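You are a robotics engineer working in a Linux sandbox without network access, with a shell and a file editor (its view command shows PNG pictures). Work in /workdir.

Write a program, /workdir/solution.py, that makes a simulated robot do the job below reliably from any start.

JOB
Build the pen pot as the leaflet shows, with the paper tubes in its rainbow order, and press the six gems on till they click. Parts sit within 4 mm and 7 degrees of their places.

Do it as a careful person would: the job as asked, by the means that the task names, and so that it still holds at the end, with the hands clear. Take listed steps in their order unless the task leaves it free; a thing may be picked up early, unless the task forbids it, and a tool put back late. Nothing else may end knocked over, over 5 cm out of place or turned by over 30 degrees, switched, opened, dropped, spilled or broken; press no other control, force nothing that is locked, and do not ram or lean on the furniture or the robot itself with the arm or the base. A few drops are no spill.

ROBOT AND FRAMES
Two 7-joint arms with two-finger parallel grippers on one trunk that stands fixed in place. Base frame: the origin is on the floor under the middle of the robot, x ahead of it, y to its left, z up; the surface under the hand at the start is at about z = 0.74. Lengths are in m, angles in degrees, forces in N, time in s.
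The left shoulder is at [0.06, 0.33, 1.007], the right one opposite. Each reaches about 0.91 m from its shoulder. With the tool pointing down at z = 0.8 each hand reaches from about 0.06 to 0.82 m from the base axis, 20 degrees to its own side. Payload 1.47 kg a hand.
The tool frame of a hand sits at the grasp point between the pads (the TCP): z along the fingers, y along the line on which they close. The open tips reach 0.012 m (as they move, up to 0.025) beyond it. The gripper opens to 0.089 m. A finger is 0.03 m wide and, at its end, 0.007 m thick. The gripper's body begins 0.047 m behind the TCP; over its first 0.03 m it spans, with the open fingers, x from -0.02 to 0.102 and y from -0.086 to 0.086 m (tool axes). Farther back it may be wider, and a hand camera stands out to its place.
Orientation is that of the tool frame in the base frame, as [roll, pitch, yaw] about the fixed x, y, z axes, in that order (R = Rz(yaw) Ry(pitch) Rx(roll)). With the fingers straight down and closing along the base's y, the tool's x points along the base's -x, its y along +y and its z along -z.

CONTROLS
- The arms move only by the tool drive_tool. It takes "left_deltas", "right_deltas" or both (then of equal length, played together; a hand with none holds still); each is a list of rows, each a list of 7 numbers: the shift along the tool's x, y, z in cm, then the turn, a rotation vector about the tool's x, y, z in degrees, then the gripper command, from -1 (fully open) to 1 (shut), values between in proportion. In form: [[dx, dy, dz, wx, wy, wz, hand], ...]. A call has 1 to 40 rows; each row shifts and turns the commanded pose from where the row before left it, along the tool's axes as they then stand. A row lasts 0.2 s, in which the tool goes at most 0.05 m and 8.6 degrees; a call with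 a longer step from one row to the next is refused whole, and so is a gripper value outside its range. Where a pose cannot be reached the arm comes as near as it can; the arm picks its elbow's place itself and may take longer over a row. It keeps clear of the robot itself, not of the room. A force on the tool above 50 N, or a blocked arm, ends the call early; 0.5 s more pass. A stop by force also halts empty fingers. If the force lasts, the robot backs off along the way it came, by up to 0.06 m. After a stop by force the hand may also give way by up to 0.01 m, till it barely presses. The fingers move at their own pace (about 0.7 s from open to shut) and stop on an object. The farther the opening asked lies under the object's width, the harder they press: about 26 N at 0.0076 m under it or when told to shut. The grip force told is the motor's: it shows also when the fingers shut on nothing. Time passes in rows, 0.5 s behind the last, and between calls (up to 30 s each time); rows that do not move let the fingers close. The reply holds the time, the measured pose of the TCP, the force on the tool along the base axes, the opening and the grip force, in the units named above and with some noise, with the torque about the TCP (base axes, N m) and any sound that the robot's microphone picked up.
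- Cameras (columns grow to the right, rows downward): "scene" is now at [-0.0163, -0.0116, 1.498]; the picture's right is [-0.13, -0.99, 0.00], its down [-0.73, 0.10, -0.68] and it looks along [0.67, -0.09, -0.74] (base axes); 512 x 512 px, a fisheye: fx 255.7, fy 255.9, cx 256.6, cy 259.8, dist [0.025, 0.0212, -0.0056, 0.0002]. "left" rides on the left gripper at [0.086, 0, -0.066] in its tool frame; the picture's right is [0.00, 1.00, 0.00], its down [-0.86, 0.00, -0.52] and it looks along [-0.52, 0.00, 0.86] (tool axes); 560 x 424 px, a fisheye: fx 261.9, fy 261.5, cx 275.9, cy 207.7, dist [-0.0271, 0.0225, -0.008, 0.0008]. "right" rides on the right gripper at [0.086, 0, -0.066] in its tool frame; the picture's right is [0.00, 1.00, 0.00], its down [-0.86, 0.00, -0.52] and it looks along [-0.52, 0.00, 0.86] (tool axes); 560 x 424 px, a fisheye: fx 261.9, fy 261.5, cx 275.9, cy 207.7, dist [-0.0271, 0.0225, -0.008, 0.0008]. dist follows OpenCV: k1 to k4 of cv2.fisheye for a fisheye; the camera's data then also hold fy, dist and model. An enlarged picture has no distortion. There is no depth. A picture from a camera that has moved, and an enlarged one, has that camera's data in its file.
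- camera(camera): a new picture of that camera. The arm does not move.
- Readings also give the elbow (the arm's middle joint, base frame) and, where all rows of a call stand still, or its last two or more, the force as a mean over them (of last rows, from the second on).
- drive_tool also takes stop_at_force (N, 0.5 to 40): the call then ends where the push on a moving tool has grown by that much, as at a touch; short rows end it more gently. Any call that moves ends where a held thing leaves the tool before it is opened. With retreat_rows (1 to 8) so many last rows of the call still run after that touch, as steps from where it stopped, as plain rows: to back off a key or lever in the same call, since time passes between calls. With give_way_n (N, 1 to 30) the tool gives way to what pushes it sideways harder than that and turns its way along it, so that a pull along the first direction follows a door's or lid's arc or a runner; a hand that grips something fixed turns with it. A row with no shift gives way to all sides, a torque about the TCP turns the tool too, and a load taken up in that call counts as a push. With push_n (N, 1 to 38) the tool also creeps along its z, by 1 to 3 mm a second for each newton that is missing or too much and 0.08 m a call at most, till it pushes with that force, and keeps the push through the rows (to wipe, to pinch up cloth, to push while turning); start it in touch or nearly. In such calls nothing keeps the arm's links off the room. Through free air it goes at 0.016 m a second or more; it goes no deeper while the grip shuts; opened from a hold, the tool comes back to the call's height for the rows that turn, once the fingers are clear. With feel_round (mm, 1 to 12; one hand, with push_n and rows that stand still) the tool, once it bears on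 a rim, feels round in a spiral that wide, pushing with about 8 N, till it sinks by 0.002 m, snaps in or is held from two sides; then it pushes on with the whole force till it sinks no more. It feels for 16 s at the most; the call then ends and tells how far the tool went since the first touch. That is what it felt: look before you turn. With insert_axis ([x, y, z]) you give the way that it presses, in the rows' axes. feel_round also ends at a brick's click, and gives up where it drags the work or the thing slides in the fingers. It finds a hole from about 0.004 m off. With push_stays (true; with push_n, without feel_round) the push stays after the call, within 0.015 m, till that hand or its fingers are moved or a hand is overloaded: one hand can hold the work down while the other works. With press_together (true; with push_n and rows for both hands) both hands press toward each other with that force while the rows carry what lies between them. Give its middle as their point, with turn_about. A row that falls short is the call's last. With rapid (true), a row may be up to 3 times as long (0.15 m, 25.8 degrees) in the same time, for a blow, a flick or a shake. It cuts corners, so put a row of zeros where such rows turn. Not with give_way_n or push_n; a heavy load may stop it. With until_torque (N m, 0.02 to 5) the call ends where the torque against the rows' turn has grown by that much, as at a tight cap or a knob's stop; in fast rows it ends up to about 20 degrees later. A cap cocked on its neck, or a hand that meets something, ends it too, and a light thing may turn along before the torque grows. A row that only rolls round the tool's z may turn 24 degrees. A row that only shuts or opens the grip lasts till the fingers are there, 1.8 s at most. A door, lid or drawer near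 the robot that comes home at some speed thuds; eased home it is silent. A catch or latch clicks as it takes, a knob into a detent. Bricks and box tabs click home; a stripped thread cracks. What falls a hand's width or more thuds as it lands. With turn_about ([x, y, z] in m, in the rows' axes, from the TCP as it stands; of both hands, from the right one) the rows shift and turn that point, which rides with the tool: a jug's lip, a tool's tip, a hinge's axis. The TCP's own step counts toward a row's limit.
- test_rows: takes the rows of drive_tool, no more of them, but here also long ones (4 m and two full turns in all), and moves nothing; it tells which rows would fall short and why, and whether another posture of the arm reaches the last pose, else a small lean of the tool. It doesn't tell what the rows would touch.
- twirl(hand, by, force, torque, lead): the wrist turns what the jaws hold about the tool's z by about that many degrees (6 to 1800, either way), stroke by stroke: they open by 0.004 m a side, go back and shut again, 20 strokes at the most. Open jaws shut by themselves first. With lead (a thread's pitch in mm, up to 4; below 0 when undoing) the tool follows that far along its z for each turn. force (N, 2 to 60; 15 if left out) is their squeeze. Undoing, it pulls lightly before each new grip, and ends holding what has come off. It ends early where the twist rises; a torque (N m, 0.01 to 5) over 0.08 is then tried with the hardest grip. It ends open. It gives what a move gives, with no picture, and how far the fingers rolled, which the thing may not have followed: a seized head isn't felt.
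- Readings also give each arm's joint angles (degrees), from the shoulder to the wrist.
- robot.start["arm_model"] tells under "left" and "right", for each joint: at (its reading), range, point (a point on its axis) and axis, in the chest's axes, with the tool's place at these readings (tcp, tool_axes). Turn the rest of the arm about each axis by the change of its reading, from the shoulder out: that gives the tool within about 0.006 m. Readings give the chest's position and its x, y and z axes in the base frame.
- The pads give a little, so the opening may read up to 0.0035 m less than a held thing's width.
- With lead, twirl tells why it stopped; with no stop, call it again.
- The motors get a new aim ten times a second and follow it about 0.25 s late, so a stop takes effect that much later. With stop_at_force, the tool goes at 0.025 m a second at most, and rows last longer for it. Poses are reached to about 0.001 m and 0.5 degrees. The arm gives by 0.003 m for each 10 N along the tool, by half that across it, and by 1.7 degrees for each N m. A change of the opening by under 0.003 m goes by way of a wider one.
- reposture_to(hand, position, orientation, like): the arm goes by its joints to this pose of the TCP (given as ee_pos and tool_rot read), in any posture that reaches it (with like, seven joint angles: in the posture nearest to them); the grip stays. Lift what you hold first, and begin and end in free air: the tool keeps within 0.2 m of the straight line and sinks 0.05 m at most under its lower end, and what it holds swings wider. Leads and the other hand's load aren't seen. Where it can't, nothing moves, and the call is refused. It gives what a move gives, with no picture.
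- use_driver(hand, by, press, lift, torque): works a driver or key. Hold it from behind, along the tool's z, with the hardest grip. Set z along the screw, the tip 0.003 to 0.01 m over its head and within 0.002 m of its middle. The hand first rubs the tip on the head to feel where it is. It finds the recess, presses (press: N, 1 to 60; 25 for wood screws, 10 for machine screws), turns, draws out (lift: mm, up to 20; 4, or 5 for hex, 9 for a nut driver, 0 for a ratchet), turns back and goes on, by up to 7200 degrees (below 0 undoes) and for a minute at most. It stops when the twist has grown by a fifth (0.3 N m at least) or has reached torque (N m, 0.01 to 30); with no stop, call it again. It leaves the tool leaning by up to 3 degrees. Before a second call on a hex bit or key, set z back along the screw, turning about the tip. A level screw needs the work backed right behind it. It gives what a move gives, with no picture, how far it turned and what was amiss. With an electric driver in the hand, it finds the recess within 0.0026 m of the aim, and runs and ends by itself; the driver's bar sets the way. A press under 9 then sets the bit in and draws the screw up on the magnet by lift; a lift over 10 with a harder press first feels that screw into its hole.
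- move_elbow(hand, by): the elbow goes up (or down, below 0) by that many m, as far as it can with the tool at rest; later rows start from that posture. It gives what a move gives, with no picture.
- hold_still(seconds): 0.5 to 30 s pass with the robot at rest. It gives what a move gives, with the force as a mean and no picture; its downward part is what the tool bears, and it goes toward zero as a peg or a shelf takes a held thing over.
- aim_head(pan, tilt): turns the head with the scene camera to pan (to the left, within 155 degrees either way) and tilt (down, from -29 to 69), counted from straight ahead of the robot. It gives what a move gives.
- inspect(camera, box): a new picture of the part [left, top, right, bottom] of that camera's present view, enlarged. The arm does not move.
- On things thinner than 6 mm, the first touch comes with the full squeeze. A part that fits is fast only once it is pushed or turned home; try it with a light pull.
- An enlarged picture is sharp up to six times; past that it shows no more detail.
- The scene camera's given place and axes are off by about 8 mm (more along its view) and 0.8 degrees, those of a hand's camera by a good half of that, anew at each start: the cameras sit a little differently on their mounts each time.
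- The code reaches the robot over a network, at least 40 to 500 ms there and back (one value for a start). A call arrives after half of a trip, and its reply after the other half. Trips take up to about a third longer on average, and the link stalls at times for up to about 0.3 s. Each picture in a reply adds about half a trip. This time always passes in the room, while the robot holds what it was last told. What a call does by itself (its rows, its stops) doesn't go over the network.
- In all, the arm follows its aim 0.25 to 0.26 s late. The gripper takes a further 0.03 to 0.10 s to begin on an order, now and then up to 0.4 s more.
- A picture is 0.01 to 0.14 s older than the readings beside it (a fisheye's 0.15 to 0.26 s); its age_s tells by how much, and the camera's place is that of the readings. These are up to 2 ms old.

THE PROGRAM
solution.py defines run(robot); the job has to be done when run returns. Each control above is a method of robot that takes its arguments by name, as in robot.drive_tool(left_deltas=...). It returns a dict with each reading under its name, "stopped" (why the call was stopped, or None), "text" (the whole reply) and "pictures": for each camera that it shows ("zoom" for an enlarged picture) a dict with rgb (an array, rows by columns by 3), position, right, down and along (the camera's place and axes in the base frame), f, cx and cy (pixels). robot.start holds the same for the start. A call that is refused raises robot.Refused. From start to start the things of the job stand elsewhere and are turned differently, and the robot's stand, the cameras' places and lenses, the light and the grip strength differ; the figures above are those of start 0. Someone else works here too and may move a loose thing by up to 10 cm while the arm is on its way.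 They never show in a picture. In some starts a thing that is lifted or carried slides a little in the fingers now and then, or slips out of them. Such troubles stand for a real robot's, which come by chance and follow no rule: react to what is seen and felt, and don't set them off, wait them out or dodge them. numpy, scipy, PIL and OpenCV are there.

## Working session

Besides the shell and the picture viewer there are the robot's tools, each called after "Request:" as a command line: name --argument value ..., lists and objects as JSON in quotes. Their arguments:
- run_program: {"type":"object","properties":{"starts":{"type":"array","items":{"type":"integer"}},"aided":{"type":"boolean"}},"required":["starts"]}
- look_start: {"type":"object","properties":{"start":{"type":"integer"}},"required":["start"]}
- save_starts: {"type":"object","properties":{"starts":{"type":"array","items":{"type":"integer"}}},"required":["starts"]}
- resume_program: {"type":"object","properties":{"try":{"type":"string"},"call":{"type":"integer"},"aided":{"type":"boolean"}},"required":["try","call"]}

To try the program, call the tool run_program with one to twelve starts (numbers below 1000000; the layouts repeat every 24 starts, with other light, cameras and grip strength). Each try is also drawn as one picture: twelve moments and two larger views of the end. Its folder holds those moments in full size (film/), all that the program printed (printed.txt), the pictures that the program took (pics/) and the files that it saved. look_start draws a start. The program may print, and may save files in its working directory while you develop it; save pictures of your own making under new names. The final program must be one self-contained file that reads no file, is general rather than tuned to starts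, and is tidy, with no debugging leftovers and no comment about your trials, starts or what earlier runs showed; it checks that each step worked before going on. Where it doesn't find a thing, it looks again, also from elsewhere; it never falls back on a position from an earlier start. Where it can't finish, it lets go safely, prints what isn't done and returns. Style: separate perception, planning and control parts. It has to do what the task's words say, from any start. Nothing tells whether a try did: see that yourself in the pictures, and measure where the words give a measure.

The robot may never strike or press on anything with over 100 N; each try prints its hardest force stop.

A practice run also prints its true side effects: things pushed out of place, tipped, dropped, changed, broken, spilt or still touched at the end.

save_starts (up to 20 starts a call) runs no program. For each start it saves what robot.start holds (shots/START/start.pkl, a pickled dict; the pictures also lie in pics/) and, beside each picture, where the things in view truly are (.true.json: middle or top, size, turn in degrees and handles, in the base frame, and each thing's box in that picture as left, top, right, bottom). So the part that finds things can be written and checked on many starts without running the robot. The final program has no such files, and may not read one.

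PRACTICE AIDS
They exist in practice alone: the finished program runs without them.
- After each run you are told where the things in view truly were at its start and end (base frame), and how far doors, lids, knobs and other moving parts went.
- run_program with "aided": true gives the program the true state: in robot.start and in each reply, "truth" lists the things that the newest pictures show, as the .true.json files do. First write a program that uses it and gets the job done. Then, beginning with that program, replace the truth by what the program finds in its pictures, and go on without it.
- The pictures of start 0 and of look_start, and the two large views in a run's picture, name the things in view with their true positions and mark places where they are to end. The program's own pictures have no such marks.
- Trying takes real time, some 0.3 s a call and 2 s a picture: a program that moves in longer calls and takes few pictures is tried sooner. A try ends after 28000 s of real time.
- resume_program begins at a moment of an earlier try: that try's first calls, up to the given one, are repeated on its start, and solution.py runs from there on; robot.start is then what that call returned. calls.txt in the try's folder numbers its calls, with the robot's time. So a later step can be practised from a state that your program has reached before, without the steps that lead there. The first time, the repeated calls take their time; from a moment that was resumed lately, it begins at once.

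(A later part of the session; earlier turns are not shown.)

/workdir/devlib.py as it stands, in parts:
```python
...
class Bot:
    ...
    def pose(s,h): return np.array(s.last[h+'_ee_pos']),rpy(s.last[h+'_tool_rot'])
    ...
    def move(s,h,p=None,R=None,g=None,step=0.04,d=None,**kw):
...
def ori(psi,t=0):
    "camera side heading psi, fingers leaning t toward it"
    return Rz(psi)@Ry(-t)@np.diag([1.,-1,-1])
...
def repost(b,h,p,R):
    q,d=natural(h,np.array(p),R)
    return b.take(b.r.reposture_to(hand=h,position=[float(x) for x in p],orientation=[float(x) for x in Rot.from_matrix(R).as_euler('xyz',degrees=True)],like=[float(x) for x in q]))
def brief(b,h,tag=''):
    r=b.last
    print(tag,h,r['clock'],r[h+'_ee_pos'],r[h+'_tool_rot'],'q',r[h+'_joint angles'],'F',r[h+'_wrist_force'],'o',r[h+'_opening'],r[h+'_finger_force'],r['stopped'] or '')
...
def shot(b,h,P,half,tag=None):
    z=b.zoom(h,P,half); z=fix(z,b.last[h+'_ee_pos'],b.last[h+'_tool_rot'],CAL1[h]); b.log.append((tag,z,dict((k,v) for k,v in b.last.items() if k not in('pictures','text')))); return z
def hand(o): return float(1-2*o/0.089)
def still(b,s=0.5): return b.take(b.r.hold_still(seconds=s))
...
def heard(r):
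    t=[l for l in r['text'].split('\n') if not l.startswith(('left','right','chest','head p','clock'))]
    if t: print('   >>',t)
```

View /workdir/v/b.png

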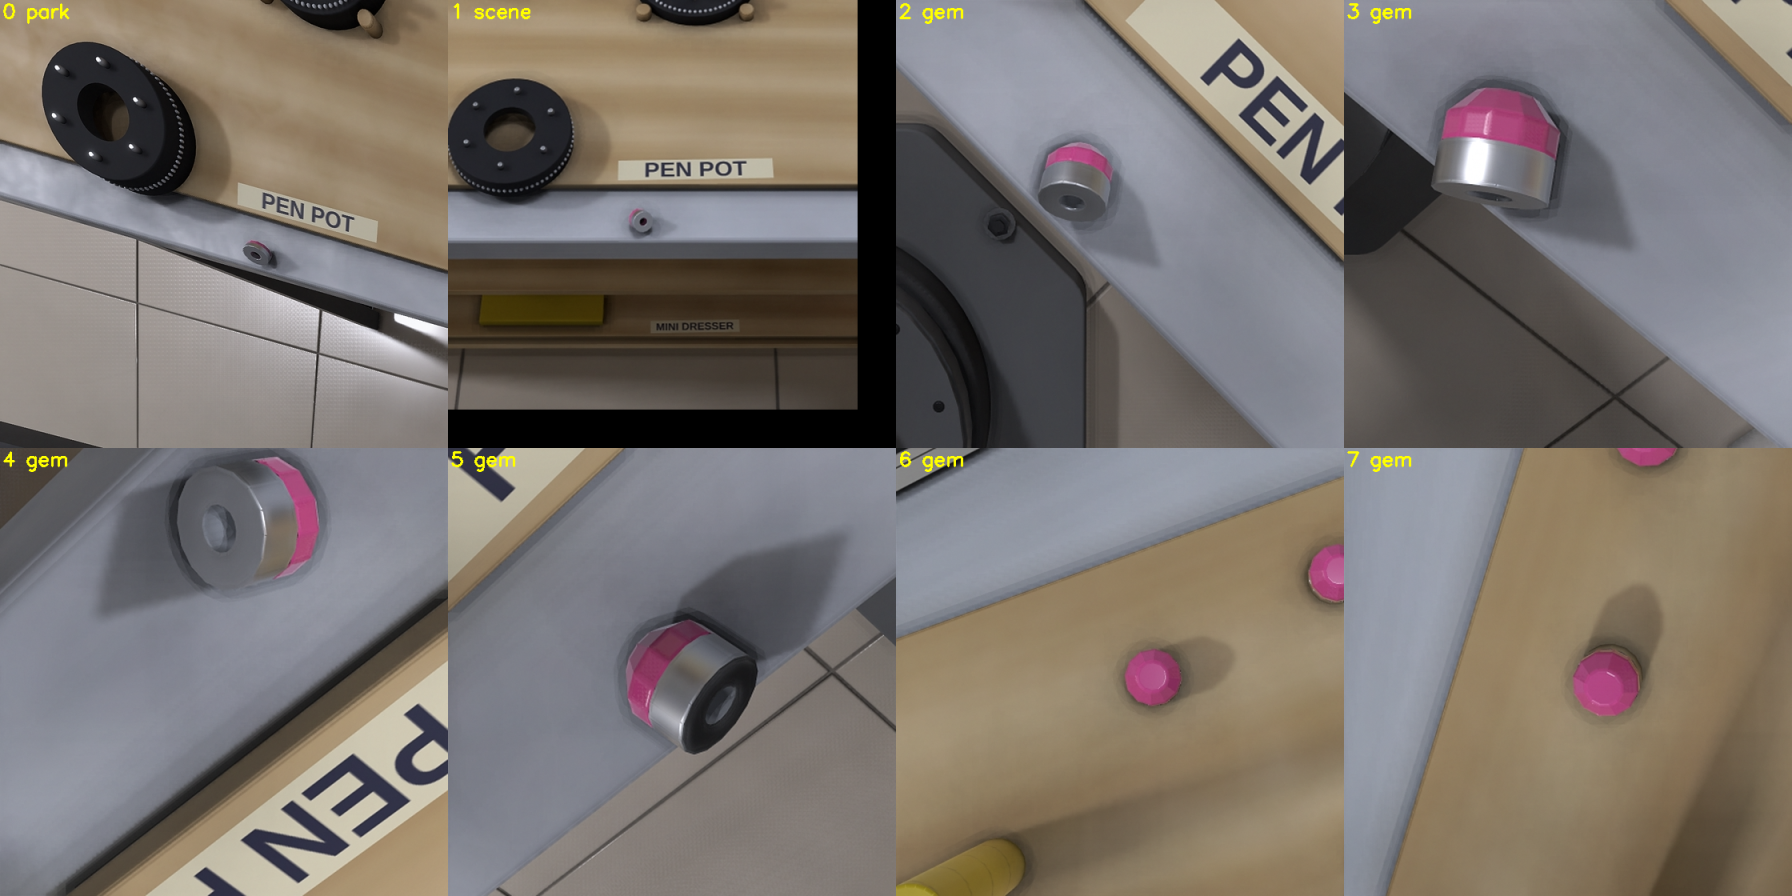

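```bash
cd /workdir && ls && cat devlib.py && cat mk.sh && nproc && free -g
```

```text
cal1.py
cal_0.npy
cal_2.npy
devlib.py
geo.py
kin.py
mk.sh
mont.py
pics
runs
shots
showlog.py
solution.py
start0
t1.py
t2.py
t3.py
t4.py
t5.py
t6.py
t7.py
v
import numpy as np, cv2, pickle, math
from scipy.spatial.transform import Rotation as Rot
def rpy(r): return Rot.from_euler('xyz',r,degrees=True).as_matrix()
def Rz(a): return Rot.from_euler('z',a,degrees=True).as_matrix()
def Ry(a): return Rot.from_euler('y',a,degrees=True).as_matrix()
def Rx(a): return Rot.from_euler('x',a,degrees=True).as_matrix()
DOWN=np.diag([-1.,1,-1])
def down(yaw=0,tilt=0): return Rz(yaw)@Ry(-tilt)@DOWN
def project(p,P):
    P=np.asarray(P,float)-p['position']
    x,y,z=P@p['right'],P@p['down'],P@p['along']
    if p.get('model')=='fisheye':
        r=np.hypot(x,y)+1e-12; th=np.arctan2(r,z); k=p['dist']; t2=th*th
        d=th*(1+t2*(k[0]+t2*(k[1]+t2*(k[2]+t2*k[3]))))
        return np.stack([p['cx']+p['f']*d*x/r,p['cy']+p['fy']*d*y/r],-1)
    return np.stack([p['cx']+p['f']*x/z,p['cy']+p['f']*y/z],-1)
class Bot:
    def __init__(s,robot):
        s.r=robot; s.last=robot.start; s.grip={'left':-1,'right':-1}; s.n=0; s.pics={}
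        s.pics.update(robot.start['pictures']); s.log=[]
    def take(s,r):
        if 'left_ee_pos' in r: s.last=r
        s.pics.update(r.get('pictures',{})); return r
    def pose(s,h): return np.array(s.last[h+'_ee_pos']),rpy(s.last[h+'_tool_rot'])
    def rows(s,p0,R0,p,R,g,step=0.04,ang=8):
        rv=Rot.from_matrix(R0.T@R).as_rotvec(degrees=True)
        n=max(1,math.ceil(np.linalg.norm(p-p0)/step),math.ceil(np.linalg.norm(rv)/ang))
        out=[];Rc=R0
        for i in range(n):
            out.append([*(Rc.T@(p-p0)/n*100),*(rv/n),g]); Rc=Rc@Rot.from_rotvec(rv/n,degrees=True).as_matrix()
        return [[float(v) for v in r] for r in out]
    def move(s,h,p=None,R=None,g=None,step=0.04,d=None,**kw):
        p0,R0=s.pose(h)
        if g is not None: s.grip[h]=g
        if d is not None: p=p0+np.array(d)
        rows=s.rows(p0,R0,p0 if p is None else np.array(p,float),R0 if R is None else R,s.grip[h],step)
        for i in range(0,len(rows),40):
            r=s.take(s.r.drive_tool(**{h+'_deltas':rows[i:i+40]},**kw))
        if r['stopped']: print('STOP',r['stopped'])
        return r
    def cam(s,c):
        return s.take(s.r.camera(camera=c))['pictures'][c]
    def zoom(s,c,P,half):
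        p=s.cam(c); u,v=project(p,P)
        z=s.take(s.r.inspect(camera=c,box=[int(u-half),int(v-half),int(u+half),int(v+half)]))['pictures']['zoom']
        return z
    def box(s,c,b):
        return s.take(s.r.inspect(camera=c,box=[int(x) for x in b]))['pictures']['zoom']
SH={'left':np.array([0.06,0.33,1.007]),'right':np.array([0.06,-0.33,1.007])}
def ori(psi,t=0):
    "camera side heading psi, fingers leaning t toward it"
    return Rz(psi)@Ry(-t)@np.diag([1.,-1,-1])
def natural(h,p,R):
    z=R[:,2]; v=p-0.2468*z-SH[h]; out=v-(v@z)*z; out/=np.linalg.norm(out)
    w=v-0.076*out; d=np.linalg.norm(w)
    n=np.cross(out,z)   # axis of joints 4 and 6
    l1,l2=math.hypot(.293,.0525),math.hypot(.0775,.3425)
    if d>l1+l2: return None,d
    a=math.acos((l1*l1+d*d-l2*l2)/(2*l1*d)); bend=math.pi-math.acos((l1*l1+l2*l2-d*d)/(2*l1*l2))
    turn=lambda u,t: Rot.from_rotvec(n*t).apply(u)
    o1,o2=math.atan2(.0525,.293),math.atan2(.0775,.3425)
    up=turn(w/d,-a-o1); j4=bend+o1+o2; fore=turn(up,j4)
    j6=math.atan2(np.cross(fore,z)@n,fore@z)
    M=np.stack([np.cross(n,up),n,up],1)
    j1,j2,j3=Rot.from_matrix(M).as_euler('ZYZ')
    if abs(j1)>math.pi/2: j1,j2,j3=j1-math.copysign(math.pi,j1),-j2,j3-math.copysign(math.pi,j3)
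    j7=math.atan2(np.cross(out,R[:,0])@z,out@R[:,0])
    s=-1 if h=='left' else 1
    return np.degrees([s*j1,j2,s*j3,j4,0,j6,s*j7]),d
def repost(b,h,p,R):
    q,d=natural(h,np.array(p),R)
    return b.take(b.r.reposture_to(hand=h,position=[float(x) for x in p],orientation=[float(x) for x in Rot.from_matrix(R).as_euler('xyz',degrees=True)],like=[float(x) for x in q]))
def brief(b,h,tag=''):
    r=b.last
    print(tag,h,r['clock'],r[h+'_ee_pos'],r[h+'_tool_rot'],'q',r[h+'_joint angles'],'F',r[h+'_wrist_force'],'o',r[h+'_opening'],r[h+'_finger_force'],r['stopped'] or '')
C0=np.array([[0,1,0],[-.8563,0,-.5165],[-.5165,0,.8563]]).T
CAL1={'left':np.array([1.4531,0.819,4.8425,-3.8704,-1.6472,-5.4254])/1e3,'right':np.array([-1.1209,1.0796,4.8232,-4.497,5.7504,1.2867])/1e3}
def fix(z,p,r,x):
    R=rpy(r);z=dict(z);C=R@C0;z['position']=p+R@[.0863,0,-.0664]+C@x[:3];C=C@Rot.from_rotvec(x[3:]).as_matrix();z['right'],z['down'],z['along']=C.T
    z['tcp']=np.array(p);z['R']=R
    return z
def circle(c,r,n=48):
    a=np.linspace(0,2*np.pi,n);return np.array(c)+r*np.c_[np.cos(a),np.sin(a),0*a]
def draw(im,z,P,col=(0,255,0),s=1):
    cv2.polylines(im,[np.round(((project(z,P)+.5)*s-.5)*16).astype(np.int32)],False,col,1,cv2.LINE_AA,4)
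def exact(b,h,p,R,g=None,tol=0.0003,show=False):
    b.move(h,p,R,g)
    for i in range(4):
        b.take(b.r.hold_still(seconds=0.5))
        q,Q=b.pose(h); e=np.array(p)-q; a=Rot.from_matrix(R@Q.T).as_rotvec(degrees=True)
        if show: print('   err',(e*1000).round(1),a.round(2))
        if np.linalg.norm(e)<tol and np.linalg.norm(a)<0.2: break
        b.move(h,p,R)
def shot(b,h,P,half,tag=None):
    z=b.zoom(h,P,half); z=fix(z,b.last[h+'_ee_pos'],b.last[h+'_tool_rot'],CAL1[h]); b.log.append((tag,z,dict((k,v) for k,v in b.last.items() if k not in('pictures','text')))); return z
def hand(o): return float(1-2*o/0.089)
def still(b,s=0.5): return b.take(b.r.hold_still(seconds=s))
def sound(r):
    return [l for l in r['text'].split('\n') if ':' not in l[:30] or 'sound' in l or 'heard' in l]
def reach(o): return float(np.interp(o,[0,.014,.025,.043,.06,.075,.089],[.0243,.0252,.0252,.0238,.0212,.0175,.0125]))
def shift(b,h,d,step=0.04,g=None,**kw):
    p,R=b.pose(h); return b.move(h,p+np.array(d),R,g,step,**kw)
def heard(r):
    t=[l for l in r['text'].split('\n') if not l.startswith(('left','right','chest','head p','clock'))]
    if t: print('   >>',t)
#!/bin/bash
cat /workdir/devlib.py $1 > /workdir/solution.py
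2
               total        used        free      shared  buff/cache   available
Mem:               3           0           3           0           0           3
Swap:              0           0           0
```

```bash
cd /workdir && cat cal1.py geo.py showlog.py mont.py; for f in t4.py t5.py t6.py t7.py; do echo "#### $f"; cat $f; done; ls runs shots
```

```text
from devlib import *
from scipy.optimize import least_squares
np.set_printoptions(precision=4,suppress=True,linewidth=150)
data=pickle.load(open('runs/004_start1/calib.pkl','rb'))
def beads(z):
    g=z['rgb'].astype(np.float32); 
    gray=g.mean(2)
    dog=cv2.GaussianBlur(gray,(0,0),2.5)-cv2.GaussianBlur(gray,(0,0),7)
    mx=(dog==cv2.dilate(dog,np.ones((7,7))))&(dog>8)
    out=[]
    for v,u in zip(*np.nonzero(mx)):
        if min(u,v)<8 or max(u,v)>550: continue
        c=g[v-1:v+2,u-1:u+2].mean((0,1))
        if c[0]>c[2]*1.1: continue
        d=dog[v-1:v+2,u-1:u+2]
        du=.5*(d[1,0]-d[1,2])/(d[1,0]-2*d[1,1]+d[1,2]);dv=.5*(d[0,1]-d[2,1])/(d[0,1]-2*d[1,1]+d[2,1])
        out.append((u+du,v+dv))
    return np.array(out)
obs=[]
for h,p,r,pic,z in data:
    b=beads(z); obs.append((h,z,b))
    C=np.stack([z['right'],z['down'],z['along']],1); R=rpy(r)
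    print(h,len(b),R.T@(z['position']-p),(R.T@C)[:,2],z['f'],z['cx'],z['cy'])
def onplane(z,b,x,zz,fs=0):
    C=np.stack([z['right'],z['down'],z['along']],1)
    pos=z['position']+C@x[:3]; C=C@Rot.from_rotvec(x[3:6]).as_matrix()
    d=np.c_[(b-[z['cx'],z['cy']])/(z['f']*(1+fs)),np.ones(len(b))]@C.T
    return pos[:2]+d[:,:2]*((zz-pos[2])/d[:,2])[:,None]
def res(x,N=None):
    out=[]
    for h,z,b in obs:
        k=0 if h=='left' else 1
        q=onplane(z,b,x[6*k:6*k+6],x[14],x[17+k] if len(x)>17 else 0)-x[12:14]
        if N is None: out.append(np.hypot(*q.T)-x[15])
        else:
            a=np.arctan2(q[:,1],q[:,0]); a=np.round((a-x[16])*N/2/np.pi)*2*np.pi/N+x[16]
            out.append((q-x[15]*np.c_[np.cos(a),np.sin(a)]).ravel())
    return np.concatenate(out)*1000
x=np.r_[np.zeros(12),.64,-.055,.762,.044,0]
s=least_squares(res,x,loss='soft_l1',f_scale=.3,x_scale=1e-3);x=s.x;print(x*1000,np.median(abs(s.fun)))
for h,z,b in obs:
    k=0 if h=='left' else 1
    q=onplane(z,b,x[6*k:6*k+6],x[14])-x[12:14];a=np.arctan2(q[:,1],q[:,0])
    sc=[np.exp(1j*N*a).mean() for N in range(40,90)];N=np.argmax(np.abs(sc))
    print(N+40,abs(sc[N]),np.degrees(np.angle(sc[N]))/(N+40))
N+=40
for extra in (0,2):
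    s=least_squares(res,np.r_[x[:17],np.zeros(extra)],loss='cauchy',f_scale=.2,x_scale=1e-3,args=(N,));x=s.x;print(x*1000,np.median(abs(s.fun)))
    i=0
    for h,z,b in obs:
        r=s.fun[i:i+2*len(b)].reshape(-1,2);i+=2*len(b);print(h,np.median(r,0))
    np.save(f'cal_{extra}.npy',x)
from devlib import *
from scipy.optimize import least_squares
from scipy.ndimage import map_coordinates
np.set_printoptions(precision=2,suppress=True,linewidth=150)
log=pickle.load(open('runs/007_start1/log.pkl','rb'))
def edges(z,P,c,w):
    uv=project(z,P); t=np.gradient(uv,axis=0); n=np.c_[t[:,1],-t[:,0]]; n/=np.linalg.norm(n,axis=1)[:,None]
    s=np.arange(-w,w+.01,.5); q=uv[:,None]+s[None,:,None]*n[:,None]
    im=np.log(cv2.GaussianBlur(z['rgb'].astype(np.float32),(0,0),1)+8)
    v=np.stack([map_coordinates(im[...,k],[q[...,1],q[...,0]],order=1) for k in range(3)],-1)
    g=np.linalg.norm(np.gradient(v,axis=1),axis=-1); i=g.argmax(1)
    return uv+s[i][:,None]*n,n,g.max(1)
def fitc(ids,x,name):
    x=np.array(x,float)
    for w in (10,5,3):
        E=[edges(log[i][1],circle(x[:3],x[3],120),x,w) for i in ids]
        f=lambda x:np.concatenate([((project(log[i][1],circle(x[:3],x[3],120))-e)*n).sum(1) for i,(e,n,g) in zip(ids,E)])
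        s=least_squares(f,x,loss='cauchy',f_scale=.7,x_scale=1e-3);x=s.x
    print(name,x*1000,np.median(abs(s.fun)));return x
fitc([2,3,4],[.658,.299,.842,.0215],'liner out')
fitc([2,3,4],[.658,.299,.842,.018],'liner in')
fitc([5,6,7,8],[.51,.224,.768,.043],'collar out')
fitc([5,6,7,8],[.51,.224,.768,.018],'collar in')
log=pickle.load(open('runs/006_start1/log.pkl','rb'))
for i,c in((0,(.71,-.195)),(5,(.64,-.195)),(10,(.64,-.26))):
    fitc([i],[*c,.843,.007],'tube out')
fitc([0,1],[.71,-.195,.843,.007],'tube out');fitc([0,1],[.71,-.195,.843,.004],'tube in')
fitc([10,11],[.64,-.26,.843,.007],'tube out');fitc([10,11],[.64,-.26,.843,.004],'tube in')
log=pickle.load(open('runs/007_start1/log.pkl','rb'))
out=[]
for i in (6,8,3,9):
    z=log[i][1]; im=cv2.resize(z['rgb'][:,:,::-1],None,fx=1.5,fy=1.5,interpolation=cv2.INTER_CUBIC);im=(255*(im/255)**0.6).astype(np.uint8)
    if i in(6,8):
        c=np.array([.51,.224])
        for r,h in((.043,.768),(.043,.748),(.018,.768),(.018,.760)): draw(im,z,circle([*c,h],r,100),(0,255,0),1.5)
        for k in range(6):
            a=np.radians(-80+60*k);q=c+.031*np.array([np.cos(a),np.sin(a)]);draw(im,z,circle([*q,.768],.0025),(0,255,0),1.5);draw(im,z,circle([*q,.772],.0015),(0,0,255),1.5)
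    elif i==3:
        for r,h in((.0215,.842),(.0215,.752),(.018,.842)): draw(im,z,circle([.658,.299,h],r,100),(0,255,0),1.5)
    else:
        for r,h in((.007,.748),(.007,.756),(.0035,.760)): draw(im,z,circle([.538,-.027,h],r,100),(0,255,0),1.5)
    out.append(im)
cv2.imwrite('v/b.png',np.vstack([np.hstack(out[:2]),np.hstack(out[2:])]))
import sys,pickle,cv2,numpy as np,os
log=pickle.load(open(sys.argv[1]+'/log.pkl','rb')); cols=int(sys.argv[2]); s=float(sys.argv[3])
sel=[int(a) for a in sys.argv[4:]] or range(len(log))
ims=[]
for k in sel:
    tag,z,r=log[k]
    im=np.zeros((560,560,3),np.uint8); a=z['rgb'][:,:,::-1]; im[:a.shape[0],:a.shape[1]]=a
    cv2.putText(im,f'{k} {tag}',(3,22),0,0.8,(0,255,255),2); ims.append(im)
while len(ims)%cols: ims.append(ims[0]*0)
M=np.vstack([np.hstack(ims[i:i+cols]) for i in range(0,len(ims),cols)])
cv2.imwrite('v/b.png',cv2.resize(M,None,fx=s,fy=s,interpolation=cv2.INTER_AREA))
import sys,cv2,numpy as np,glob,os
# mont.py out cols files...
out=sys.argv[1];cols=int(sys.argv[2]);fs=sys.argv[3:]
ims=[cv2.imread(f) for f in fs]
h=max(i.shape[0] for i in ims);w=max(i.shape[1] for i in ims)
rows=(len(ims)+cols-1)//cols
M=np.zeros((rows*h,cols*w,3),np.uint8)
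for k,(i,f) in enumerate(zip(ims,fs)):
    if os.environ.get('FLIP'): i=i[::-1,::-1]
    i=i.copy();cv2.putText(i,os.path.basename(f)[:-4],(3,14),0,0.45,(0,255,255),1)
    M[k//cols*h:k//cols*h+i.shape[0],k%cols*w:k%cols*w+i.shape[1]]=i
s=float(os.environ.get('S',1))
if s!=1: M=cv2.resize(M,None,fx=s,fy=s,interpolation=cv2.INTER_AREA if s<1 else cv2.INTER_CUBIC)
cv2.imwrite(out,M)
#### t4.py
def run(robot):
    b=Bot(robot)
    for h,s in(('left',1),('right',-1)):
        r=repost(b,h,[0.33,s*0.42,1.1],ori(0,0))
    h='right'; B=np.array([0.645,-0.0547])
    for k,(xy,t) in enumerate((((0.71,-0.195),0),((0.64,-0.195),0),((0.64,-0.26),25))):
        R=ori(0,t); xy=np.array(xy)
        off=R@np.array([-0.008 if t else 0,0,0.0252])   # tip point on tube axis
        top=lambda xy,z: np.r_[xy,z-0.011]-off
        b.move(h,top(xy,0.90),R,hand(0.04)); b.move(h,top(xy,0.87),R); still(b)
        shot(b,h,[*xy,0.82],70,'pre')
        b.move(h,top(xy,0.843),R,step=0.01); brief(b,h,'at')
        b.move(h,g=1); brief(b,h,'shut'); still(b); brief(b,h,'shut')
        shot(b,h,[*xy,0.80],90,'held')
        r=b.move(h,d=[0,0,0.03],step=0.005); brief(b,h,'lift')
        b.move(h,top(xy,0.96),R); still(b)
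        shot(b,h,[*xy,0.92],90,'lifted')
        a=np.radians(-90+30*k); peg=B+0.0296*np.array([np.cos(a),np.sin(a)])
        b.move(h,top(peg,0.96),R); b.move(h,top(peg,0.885),R); b.move(h,top(peg,0.882),R); still(b); brief(b,h,'over'); print(top(peg,0.882))
        shot(b,h,[*peg,0.82],90,'over')
        for z in (0.877,0.873,0.870):
            r=b.move(h,top(peg,z),R,step=0.002,stop_at_force=4); brief(b,h,'in'); print(sound(r))
        r=b.move(h,g=hand(0.022)); print(sound(r)); still(b); brief(b,h,'open')
        shot(b,h,[*peg,0.82],90,'let go')
        b.move(h,top(peg,0.89),R); b.move(h,np.r_[peg,0.875+0.0243],ori(0,0),g=1); still(b)
        r=b.move(h,np.r_[peg,0.850+0.0243],ori(0,0),step=0.002,stop_at_force=8); brief(b,h,'push'); print(sound(r))
        b.move(h,np.r_[peg,0.92],ori(0,0))
    pickle.dump(b.log,open('log.pkl','wb'))
#### t5.py
def run(robot):
    robot.start.setdefault('pictures',{})
    b=Bot(robot); b.grip['right']=1
    B=np.array([0.645,-0.0547])
    L=[('right',(0.71,-0.26)),('right',(0.71,-0.325)),('right',(0.64,-0.325)),('left',(0.64,0.15)),('left',(0.71,0.15)),('left',(0.71,0.085)),('left',(0.64,0.085)),('left',(0.71,0.215)),('left',(0.64,0.215))]
    for k,(h,xy) in enumerate(L,3):
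        t=0 if h=='right' else 15
        if k==6: b.move('right',[0.4,-0.42,1.05],ori(0,0),-1)
        R=ori(0 if h=='right' else -25,t); xy=np.array(xy)
        off=R@np.array([-0.006 if t else 0,0,0.0252])
        top=lambda xy,z: np.r_[xy,z-0.011]-off
        b.move(h,top(xy,0.90),R,hand(0.04)); b.move(h,top(xy,0.86),R)
        b.move(h,top(xy,0.843),R,step=0.01)
        b.move(h,g=1); brief(b,h,'shut')
        b.move(h,top(xy,0.96),R)
        a=np.radians(-90+30*k); peg=B+0.0296*np.array([np.cos(a),np.sin(a)])
        b.move(h,top(peg,0.96),R);b.move(h,top(peg,0.955),R)
        r=b.move(h,top(peg,0.885),R,step=0.01,stop_at_force=4)
        r=b.move(h,top(peg,0.871),R,step=0.002,stop_at_force=4); brief(b,h,'in'); heard(r)
        r=b.move(h,g=hand(0.022)); heard(r)
        b.move(h,top(peg,0.91),R)
    h='left'
    for t in (25,0):
        b.move(h,[0.62,-0.04,0.92],ori(-30,t+5),-1); still(b,1); shot(b,h,[*B,0.84],100,'ring')
    for t,psi in ((25,0),(0,0),(0,90)):
        b.move(h,[0.65,0.299,0.92],ori(psi,t),-1); still(b,1); shot(b,h,[0.658,0.299,0.81],90,'liner')
    b.move(h,[0.51,0.224,0.92],ori(0,25))
    for t,psi,z in ((25,0,0.84),(0,0,.84),(0,90,.84),(-20,0,.82)):
        b.move(h,[0.51,0.224,z],ori(psi,t),-1); still(b,1); shot(b,h,[0.51,0.224,0.76],90,'collar')
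    b.move(h,[0.45,0.35,1.0],ori(0,0))
    h='right'
    b.move(h,[0.538,-0.027,0.95],ori(0,0))
    for t,psi,z in ((0,-90,.81),(0,-170+10,.81)):
        b.move(h,[0.538,-0.027,z+.1],ori(psi,t),-1);b.move(h,[0.538,-0.027,z],ori(psi,t),-1); still(b,1); shot(b,h,[0.538,-0.027,0.754],45,'gem')
    b.move(h,[0.538,-0.027,0.95])
    b.move(h,[0.4,-0.42,1.05],ori(0,0),-1)
    b.take(robot.aim_head(pan=-5,tilt=50))
    z=b.box('scene',[180,170,360,330]); b.log.append(('scene',z,{}))
    pickle.dump(b.log,open('log.pkl','wb'))
#### t6.py
def run(robot):
    b=Bot(robot)
    for h,s in(('left',1),('right',-1)):
        r=repost(b,h,[0.26,s*0.45,1.1],ori(s*-15,20))
    b.take(robot.aim_head(pan=0,tilt=52))
    p=b.cam('scene'); b.log.append(('raw',p,{}))
    for y0,y1 in((0.6,0.1),(0.25,-0.25),(-0.1,-0.6)):
        uv=project(p,np.array([[x,y,0.74] for x in(0.28,0.92) for y in (y0,y1)]))
        z=b.box('scene',[*uv.min(0),*uv.max(0)]); b.log.append(('tile',z,{}))
    for h in ('left','right'):
        b.log.append((h,b.cam(h),dict((k,v) for k,v in b.last.items() if k not in('pictures','text'))))
    pickle.dump(b.log,open('log.pkl','wb'))
#### t7.py
def run(robot):
    b=Bot(robot); h='right'
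    for k,s in(('left',1),('right',-1)):
        r=repost(b,k,[0.26,s*0.45,1.1],ori(s*-15,20))
    b.take(robot.aim_head(pan=0,tilt=52))
    G=np.array([0.385,0.025,0.746])
    shot(b,h,G,40,'park')
    z=b.zoom('scene',G,42); b.log.append(('scene',z,{}))
    for psi,t,d in((45,30,.16),(45,0,.07),(135,0,.07),(-45,0,.07)):
        R=ori(psi,t); p=G+[0,0,d]
        b.move(h,p,R); still(b); shot(b,h,G,47,'gem')
    b.move(h,G+[0,0,.2],ori(45,0))
    G=np.array([0.692,0.08,0.754]); b.move(h,[.26,-.45,1.1],ori(0,20)); h='left'
    b.move(h,G+[-.06,0,.2],ori(-20,30)); still(b); shot(b,h,G,47,'gem')
    b.move(h,G+[-.04,0,.16],ori(-70,15)); still(b); shot(b,h,G,47,'gem')
    pickle.dump(b.log,open('log.pkl','wb'))
runs:
002_start1
003_start1
004_start1
005_start1
006_start1
007_start1
008_start0
008_start10
008_start2
008_start29
008_start3
008_start35
008_start6
008_start7
009_start35

shots:
0
1
10
11
2
3
4
5
6
7
8
9
```

View /workdir/start0/pics/000_scene.png

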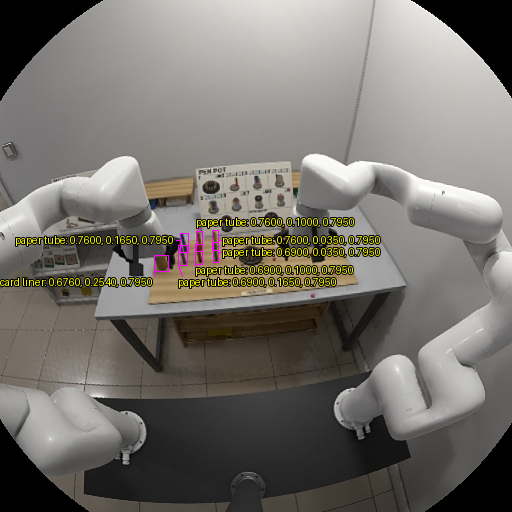

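```bash
cd /workdir && python3 showlog.py runs/007_start1 4 0.8 && ls shots/0 shots/0/pics && python3 -c "
import json,glob
for s in range(12):
    f=glob.glob(f'shots/{s}/pics/*scene.true.json')[0]
    t=json.load(open(f))
    if s==0: print(json.dumps(t)[:1500])
"
```

```text
shots/0:
pics
start.pkl

shots/0/pics:
000_left.json
000_left.png
000_left.true.json
000_right.json
000_right.png
000_right.true.json
000_scene.json
000_scene.png
000_scene.true.json
{"time_s": 0.0, "things": [{"name": "paper tube", "centre": [0.69, 0.1, 0.795], "size": [0.014, 0.014, 0.095], "yaw": -90.0, "tilt": 0, "foot_top_z": [0.748, 0.843], "box": [195, 244, 202, 264]}, {"name": "paper tube", "centre": [0.69, -0.245, 0.795], "size": [0.014, 0.014, 0.095], "yaw": -90.0, "tilt": 0, "foot_top_z": [0.748, 0.843]}, {"name": "paper tube", "centre": [0.76, 0.035, 0.795], "size": [0.014, 0.014, 0.095], "yaw": -90.0, "tilt": 0, "foot_top_z": [0.748, 0.843], "box": [212, 230, 218, 250]}, {"name": "paper tube", "centre": [0.76, -0.31, 0.795], "size": [0.014, 0.014, 0.095], "yaw": -90.0, "tilt": 0, "foot_top_z": [0.748, 0.843]}, {"name": "paper tube", "centre": [0.76, 0.165, 0.795], "size": [0.014, 0.014, 0.095], "yaw": -90.0, "tilt": 0, "foot_top_z": [0.748, 0.843], "box": [180, 233, 188, 252]}, {"name": "paper tube", "centre": [0.69, -0.375, 0.795], "size": [0.014, 0.014, 0.095], "yaw": -90.0, "tilt": 0, "foot_top_z": [0.748, 0.843]}, {"name": "paper tube", "centre": [0.76, -0.245, 0.795], "size": [0.014, 0.014, 0.095], "yaw": -90.0, "tilt": 0, "foot_top_z": [0.748, 0.843]}, {"name": "paper tube", "centre": [0.76, 0.1, 0.795], "size": [0.014, 0.014, 0.095], "yaw": -90.0, "tilt": 0, "foot_top_z": [0.748, 0.843], "box": [196, 231, 202, 251]}, {"name": "paper tube", "centre": [0.69, -0.31, 0.795], "size":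 [0.014, 0.014, 0.095], "yaw": -90.0, "tilt": 0, "foot_top_z": [0.748, 0.843]}, {"name": "paper tube", "centre": [0.69, 0.035, 0.795], "size": [0.014, 0.014, 0.
```

View /workdir/v/b.png

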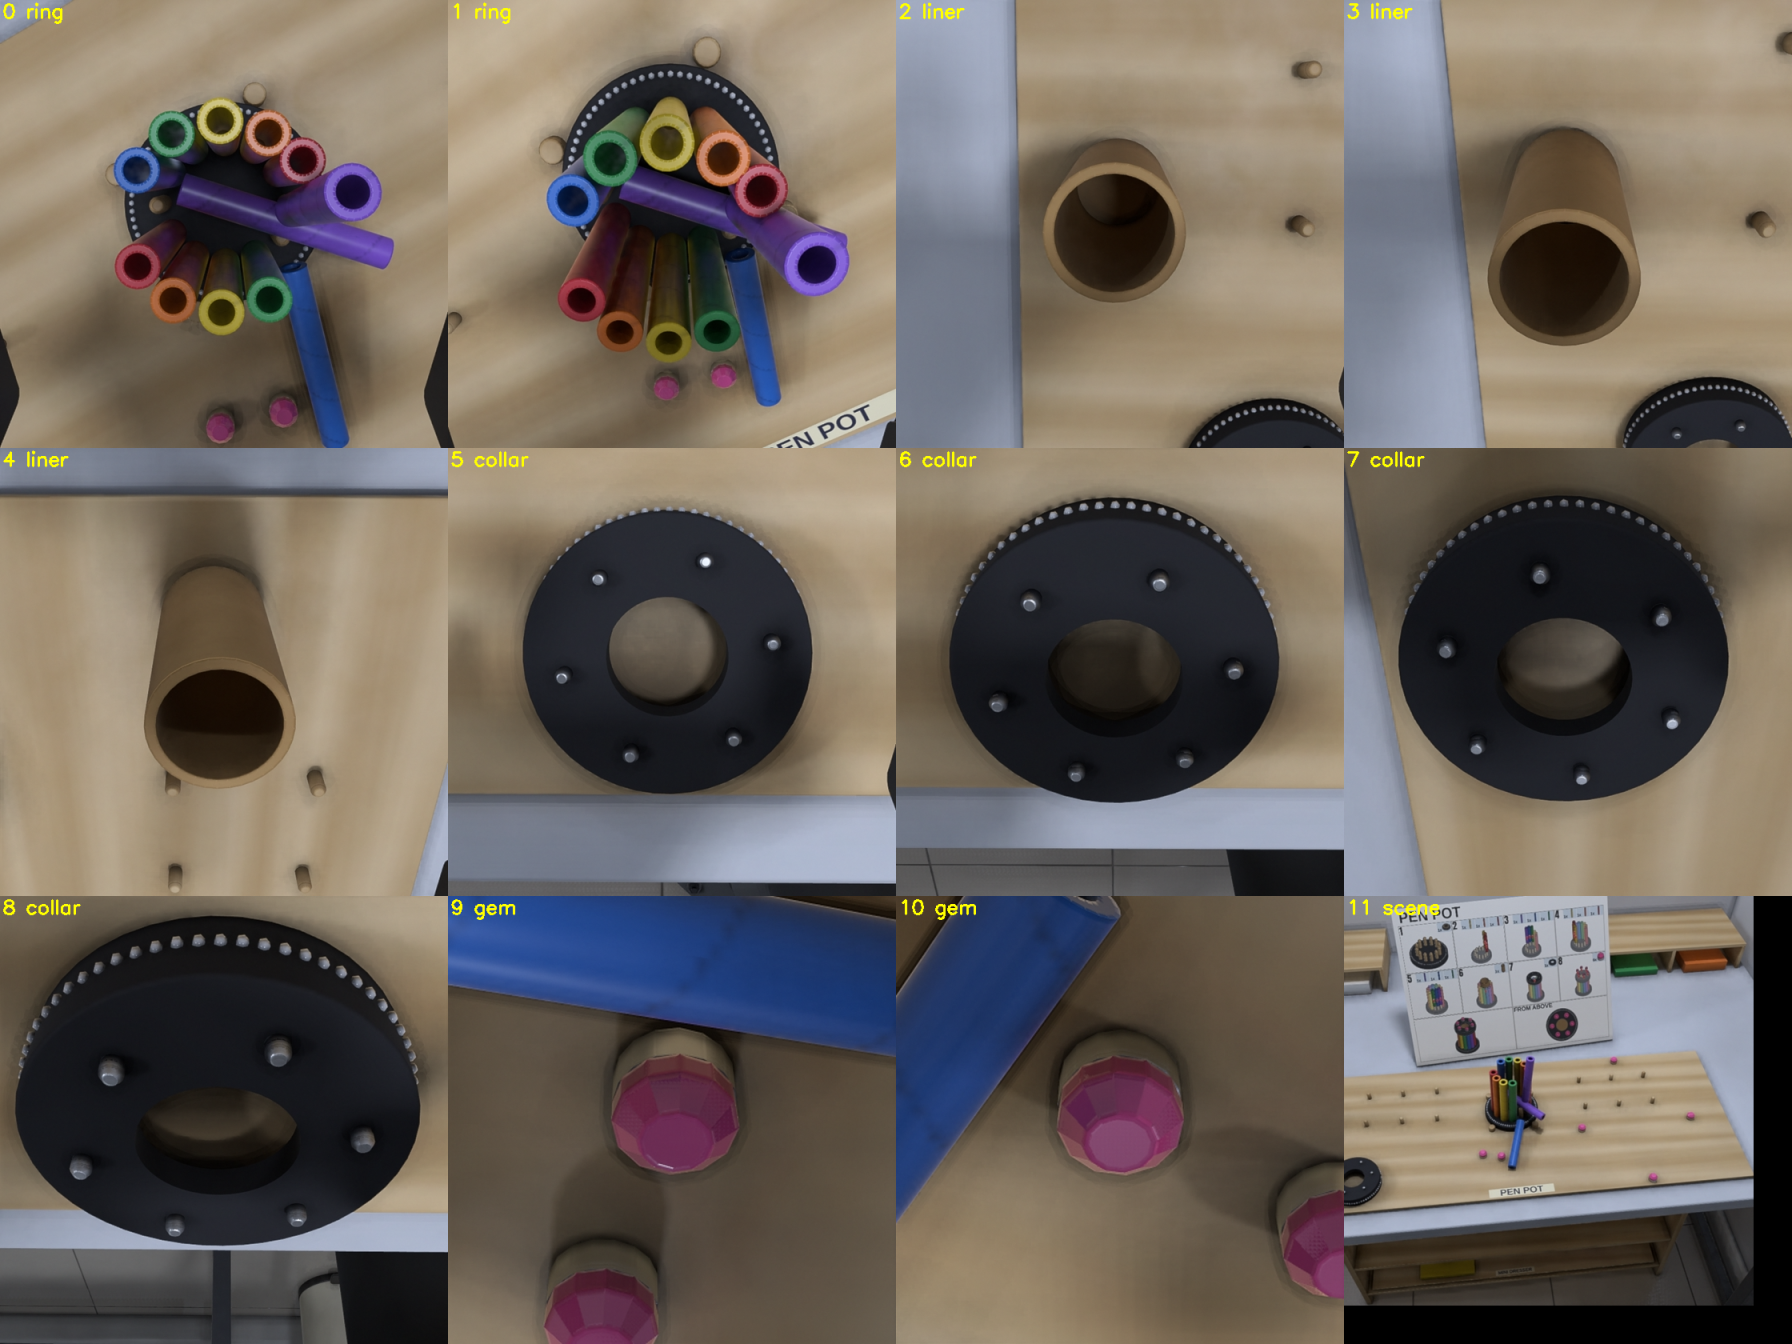

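```bash
cd /workdir && cat > t8.py <<'EOF'
def run(robot):
    b=Bot(robot)
    for h,s in(('left',1),('right',-1)):
        r=repost(b,h,[0.26,s*0.45,1.1],ori(s*-15,20))
    B=np.array([0.645,-0.0547])
    L=[('right',(0.71,-0.195)),('right',(0.64,-0.195)),('right',(0.64,-0.26)),('right',(0.71,-0.26)),('right',(0.71,-0.325)),('right',(0.64,-0.325)),('left',(0.64,0.15)),('left',(0.71,0.15)),('left',(0.71,0.085)),('left',(0.64,0.085)),('left',(0.71,0.215)),('left',(0.64,0.215))]
    for k,(h,xy) in enumerate(L):
        t=0 if h=='right' else 15
        if k==6: b.move('right',[0.3,-0.45,1.1],ori(15,20),-1)
        R=ori(0 if h=='right' else -25,t); xy=np.array(xy)
        off=R@np.array([-0.006 if t else 0,0,0.0252])
        top=lambda xy,z: np.r_[xy,z-0.011]-off
        b.move(h,top(xy,0.90),R,hand(0.04)); b.move(h,top(xy,0.86),R)
        b.move(h,top(xy,0.843),R,step=0.01)
        b.move(h,g=1); brief(b,h,'shut')
        b.move(h,top(xy,0.965),R)
        a=np.radians(-90+30*k); u=np.array([np.cos(a),np.sin(a)]); peg=B+0.0296*u
        b.move(h,top(peg+.013*u,0.965),R)
        b.move(h,top(peg+.013*u,0.883),R,step=0.02)
        r=b.move(h,top(peg,0.883),R,step=0.004); brief(b,h,'over'); print('   err',((b.pose(h)[0]-top(peg,.883))*1000).round(1))
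        r=b.move(h,top(peg,0.871),R,step=0.003,stop_at_force=4); brief(b,h,'in'); heard(r)
        r=b.move(h,g=hand(0.022)); heard(r)
        b.move(h,top(peg,0.91),R)
    h='left'
    for t in (25,):
        b.move(h,[0.62,-0.04,0.92],ori(-30,t+5),-1); still(b,1); shot(b,h,[*B,0.84],100,'ring')
    b.move(h,[0.62,0.2,0.95],ori(0,0))
    pickle.dump(b.log,open('log.pkl','wb'))
EOF
./mk.sh t8.py
```

```text
(no output)
```

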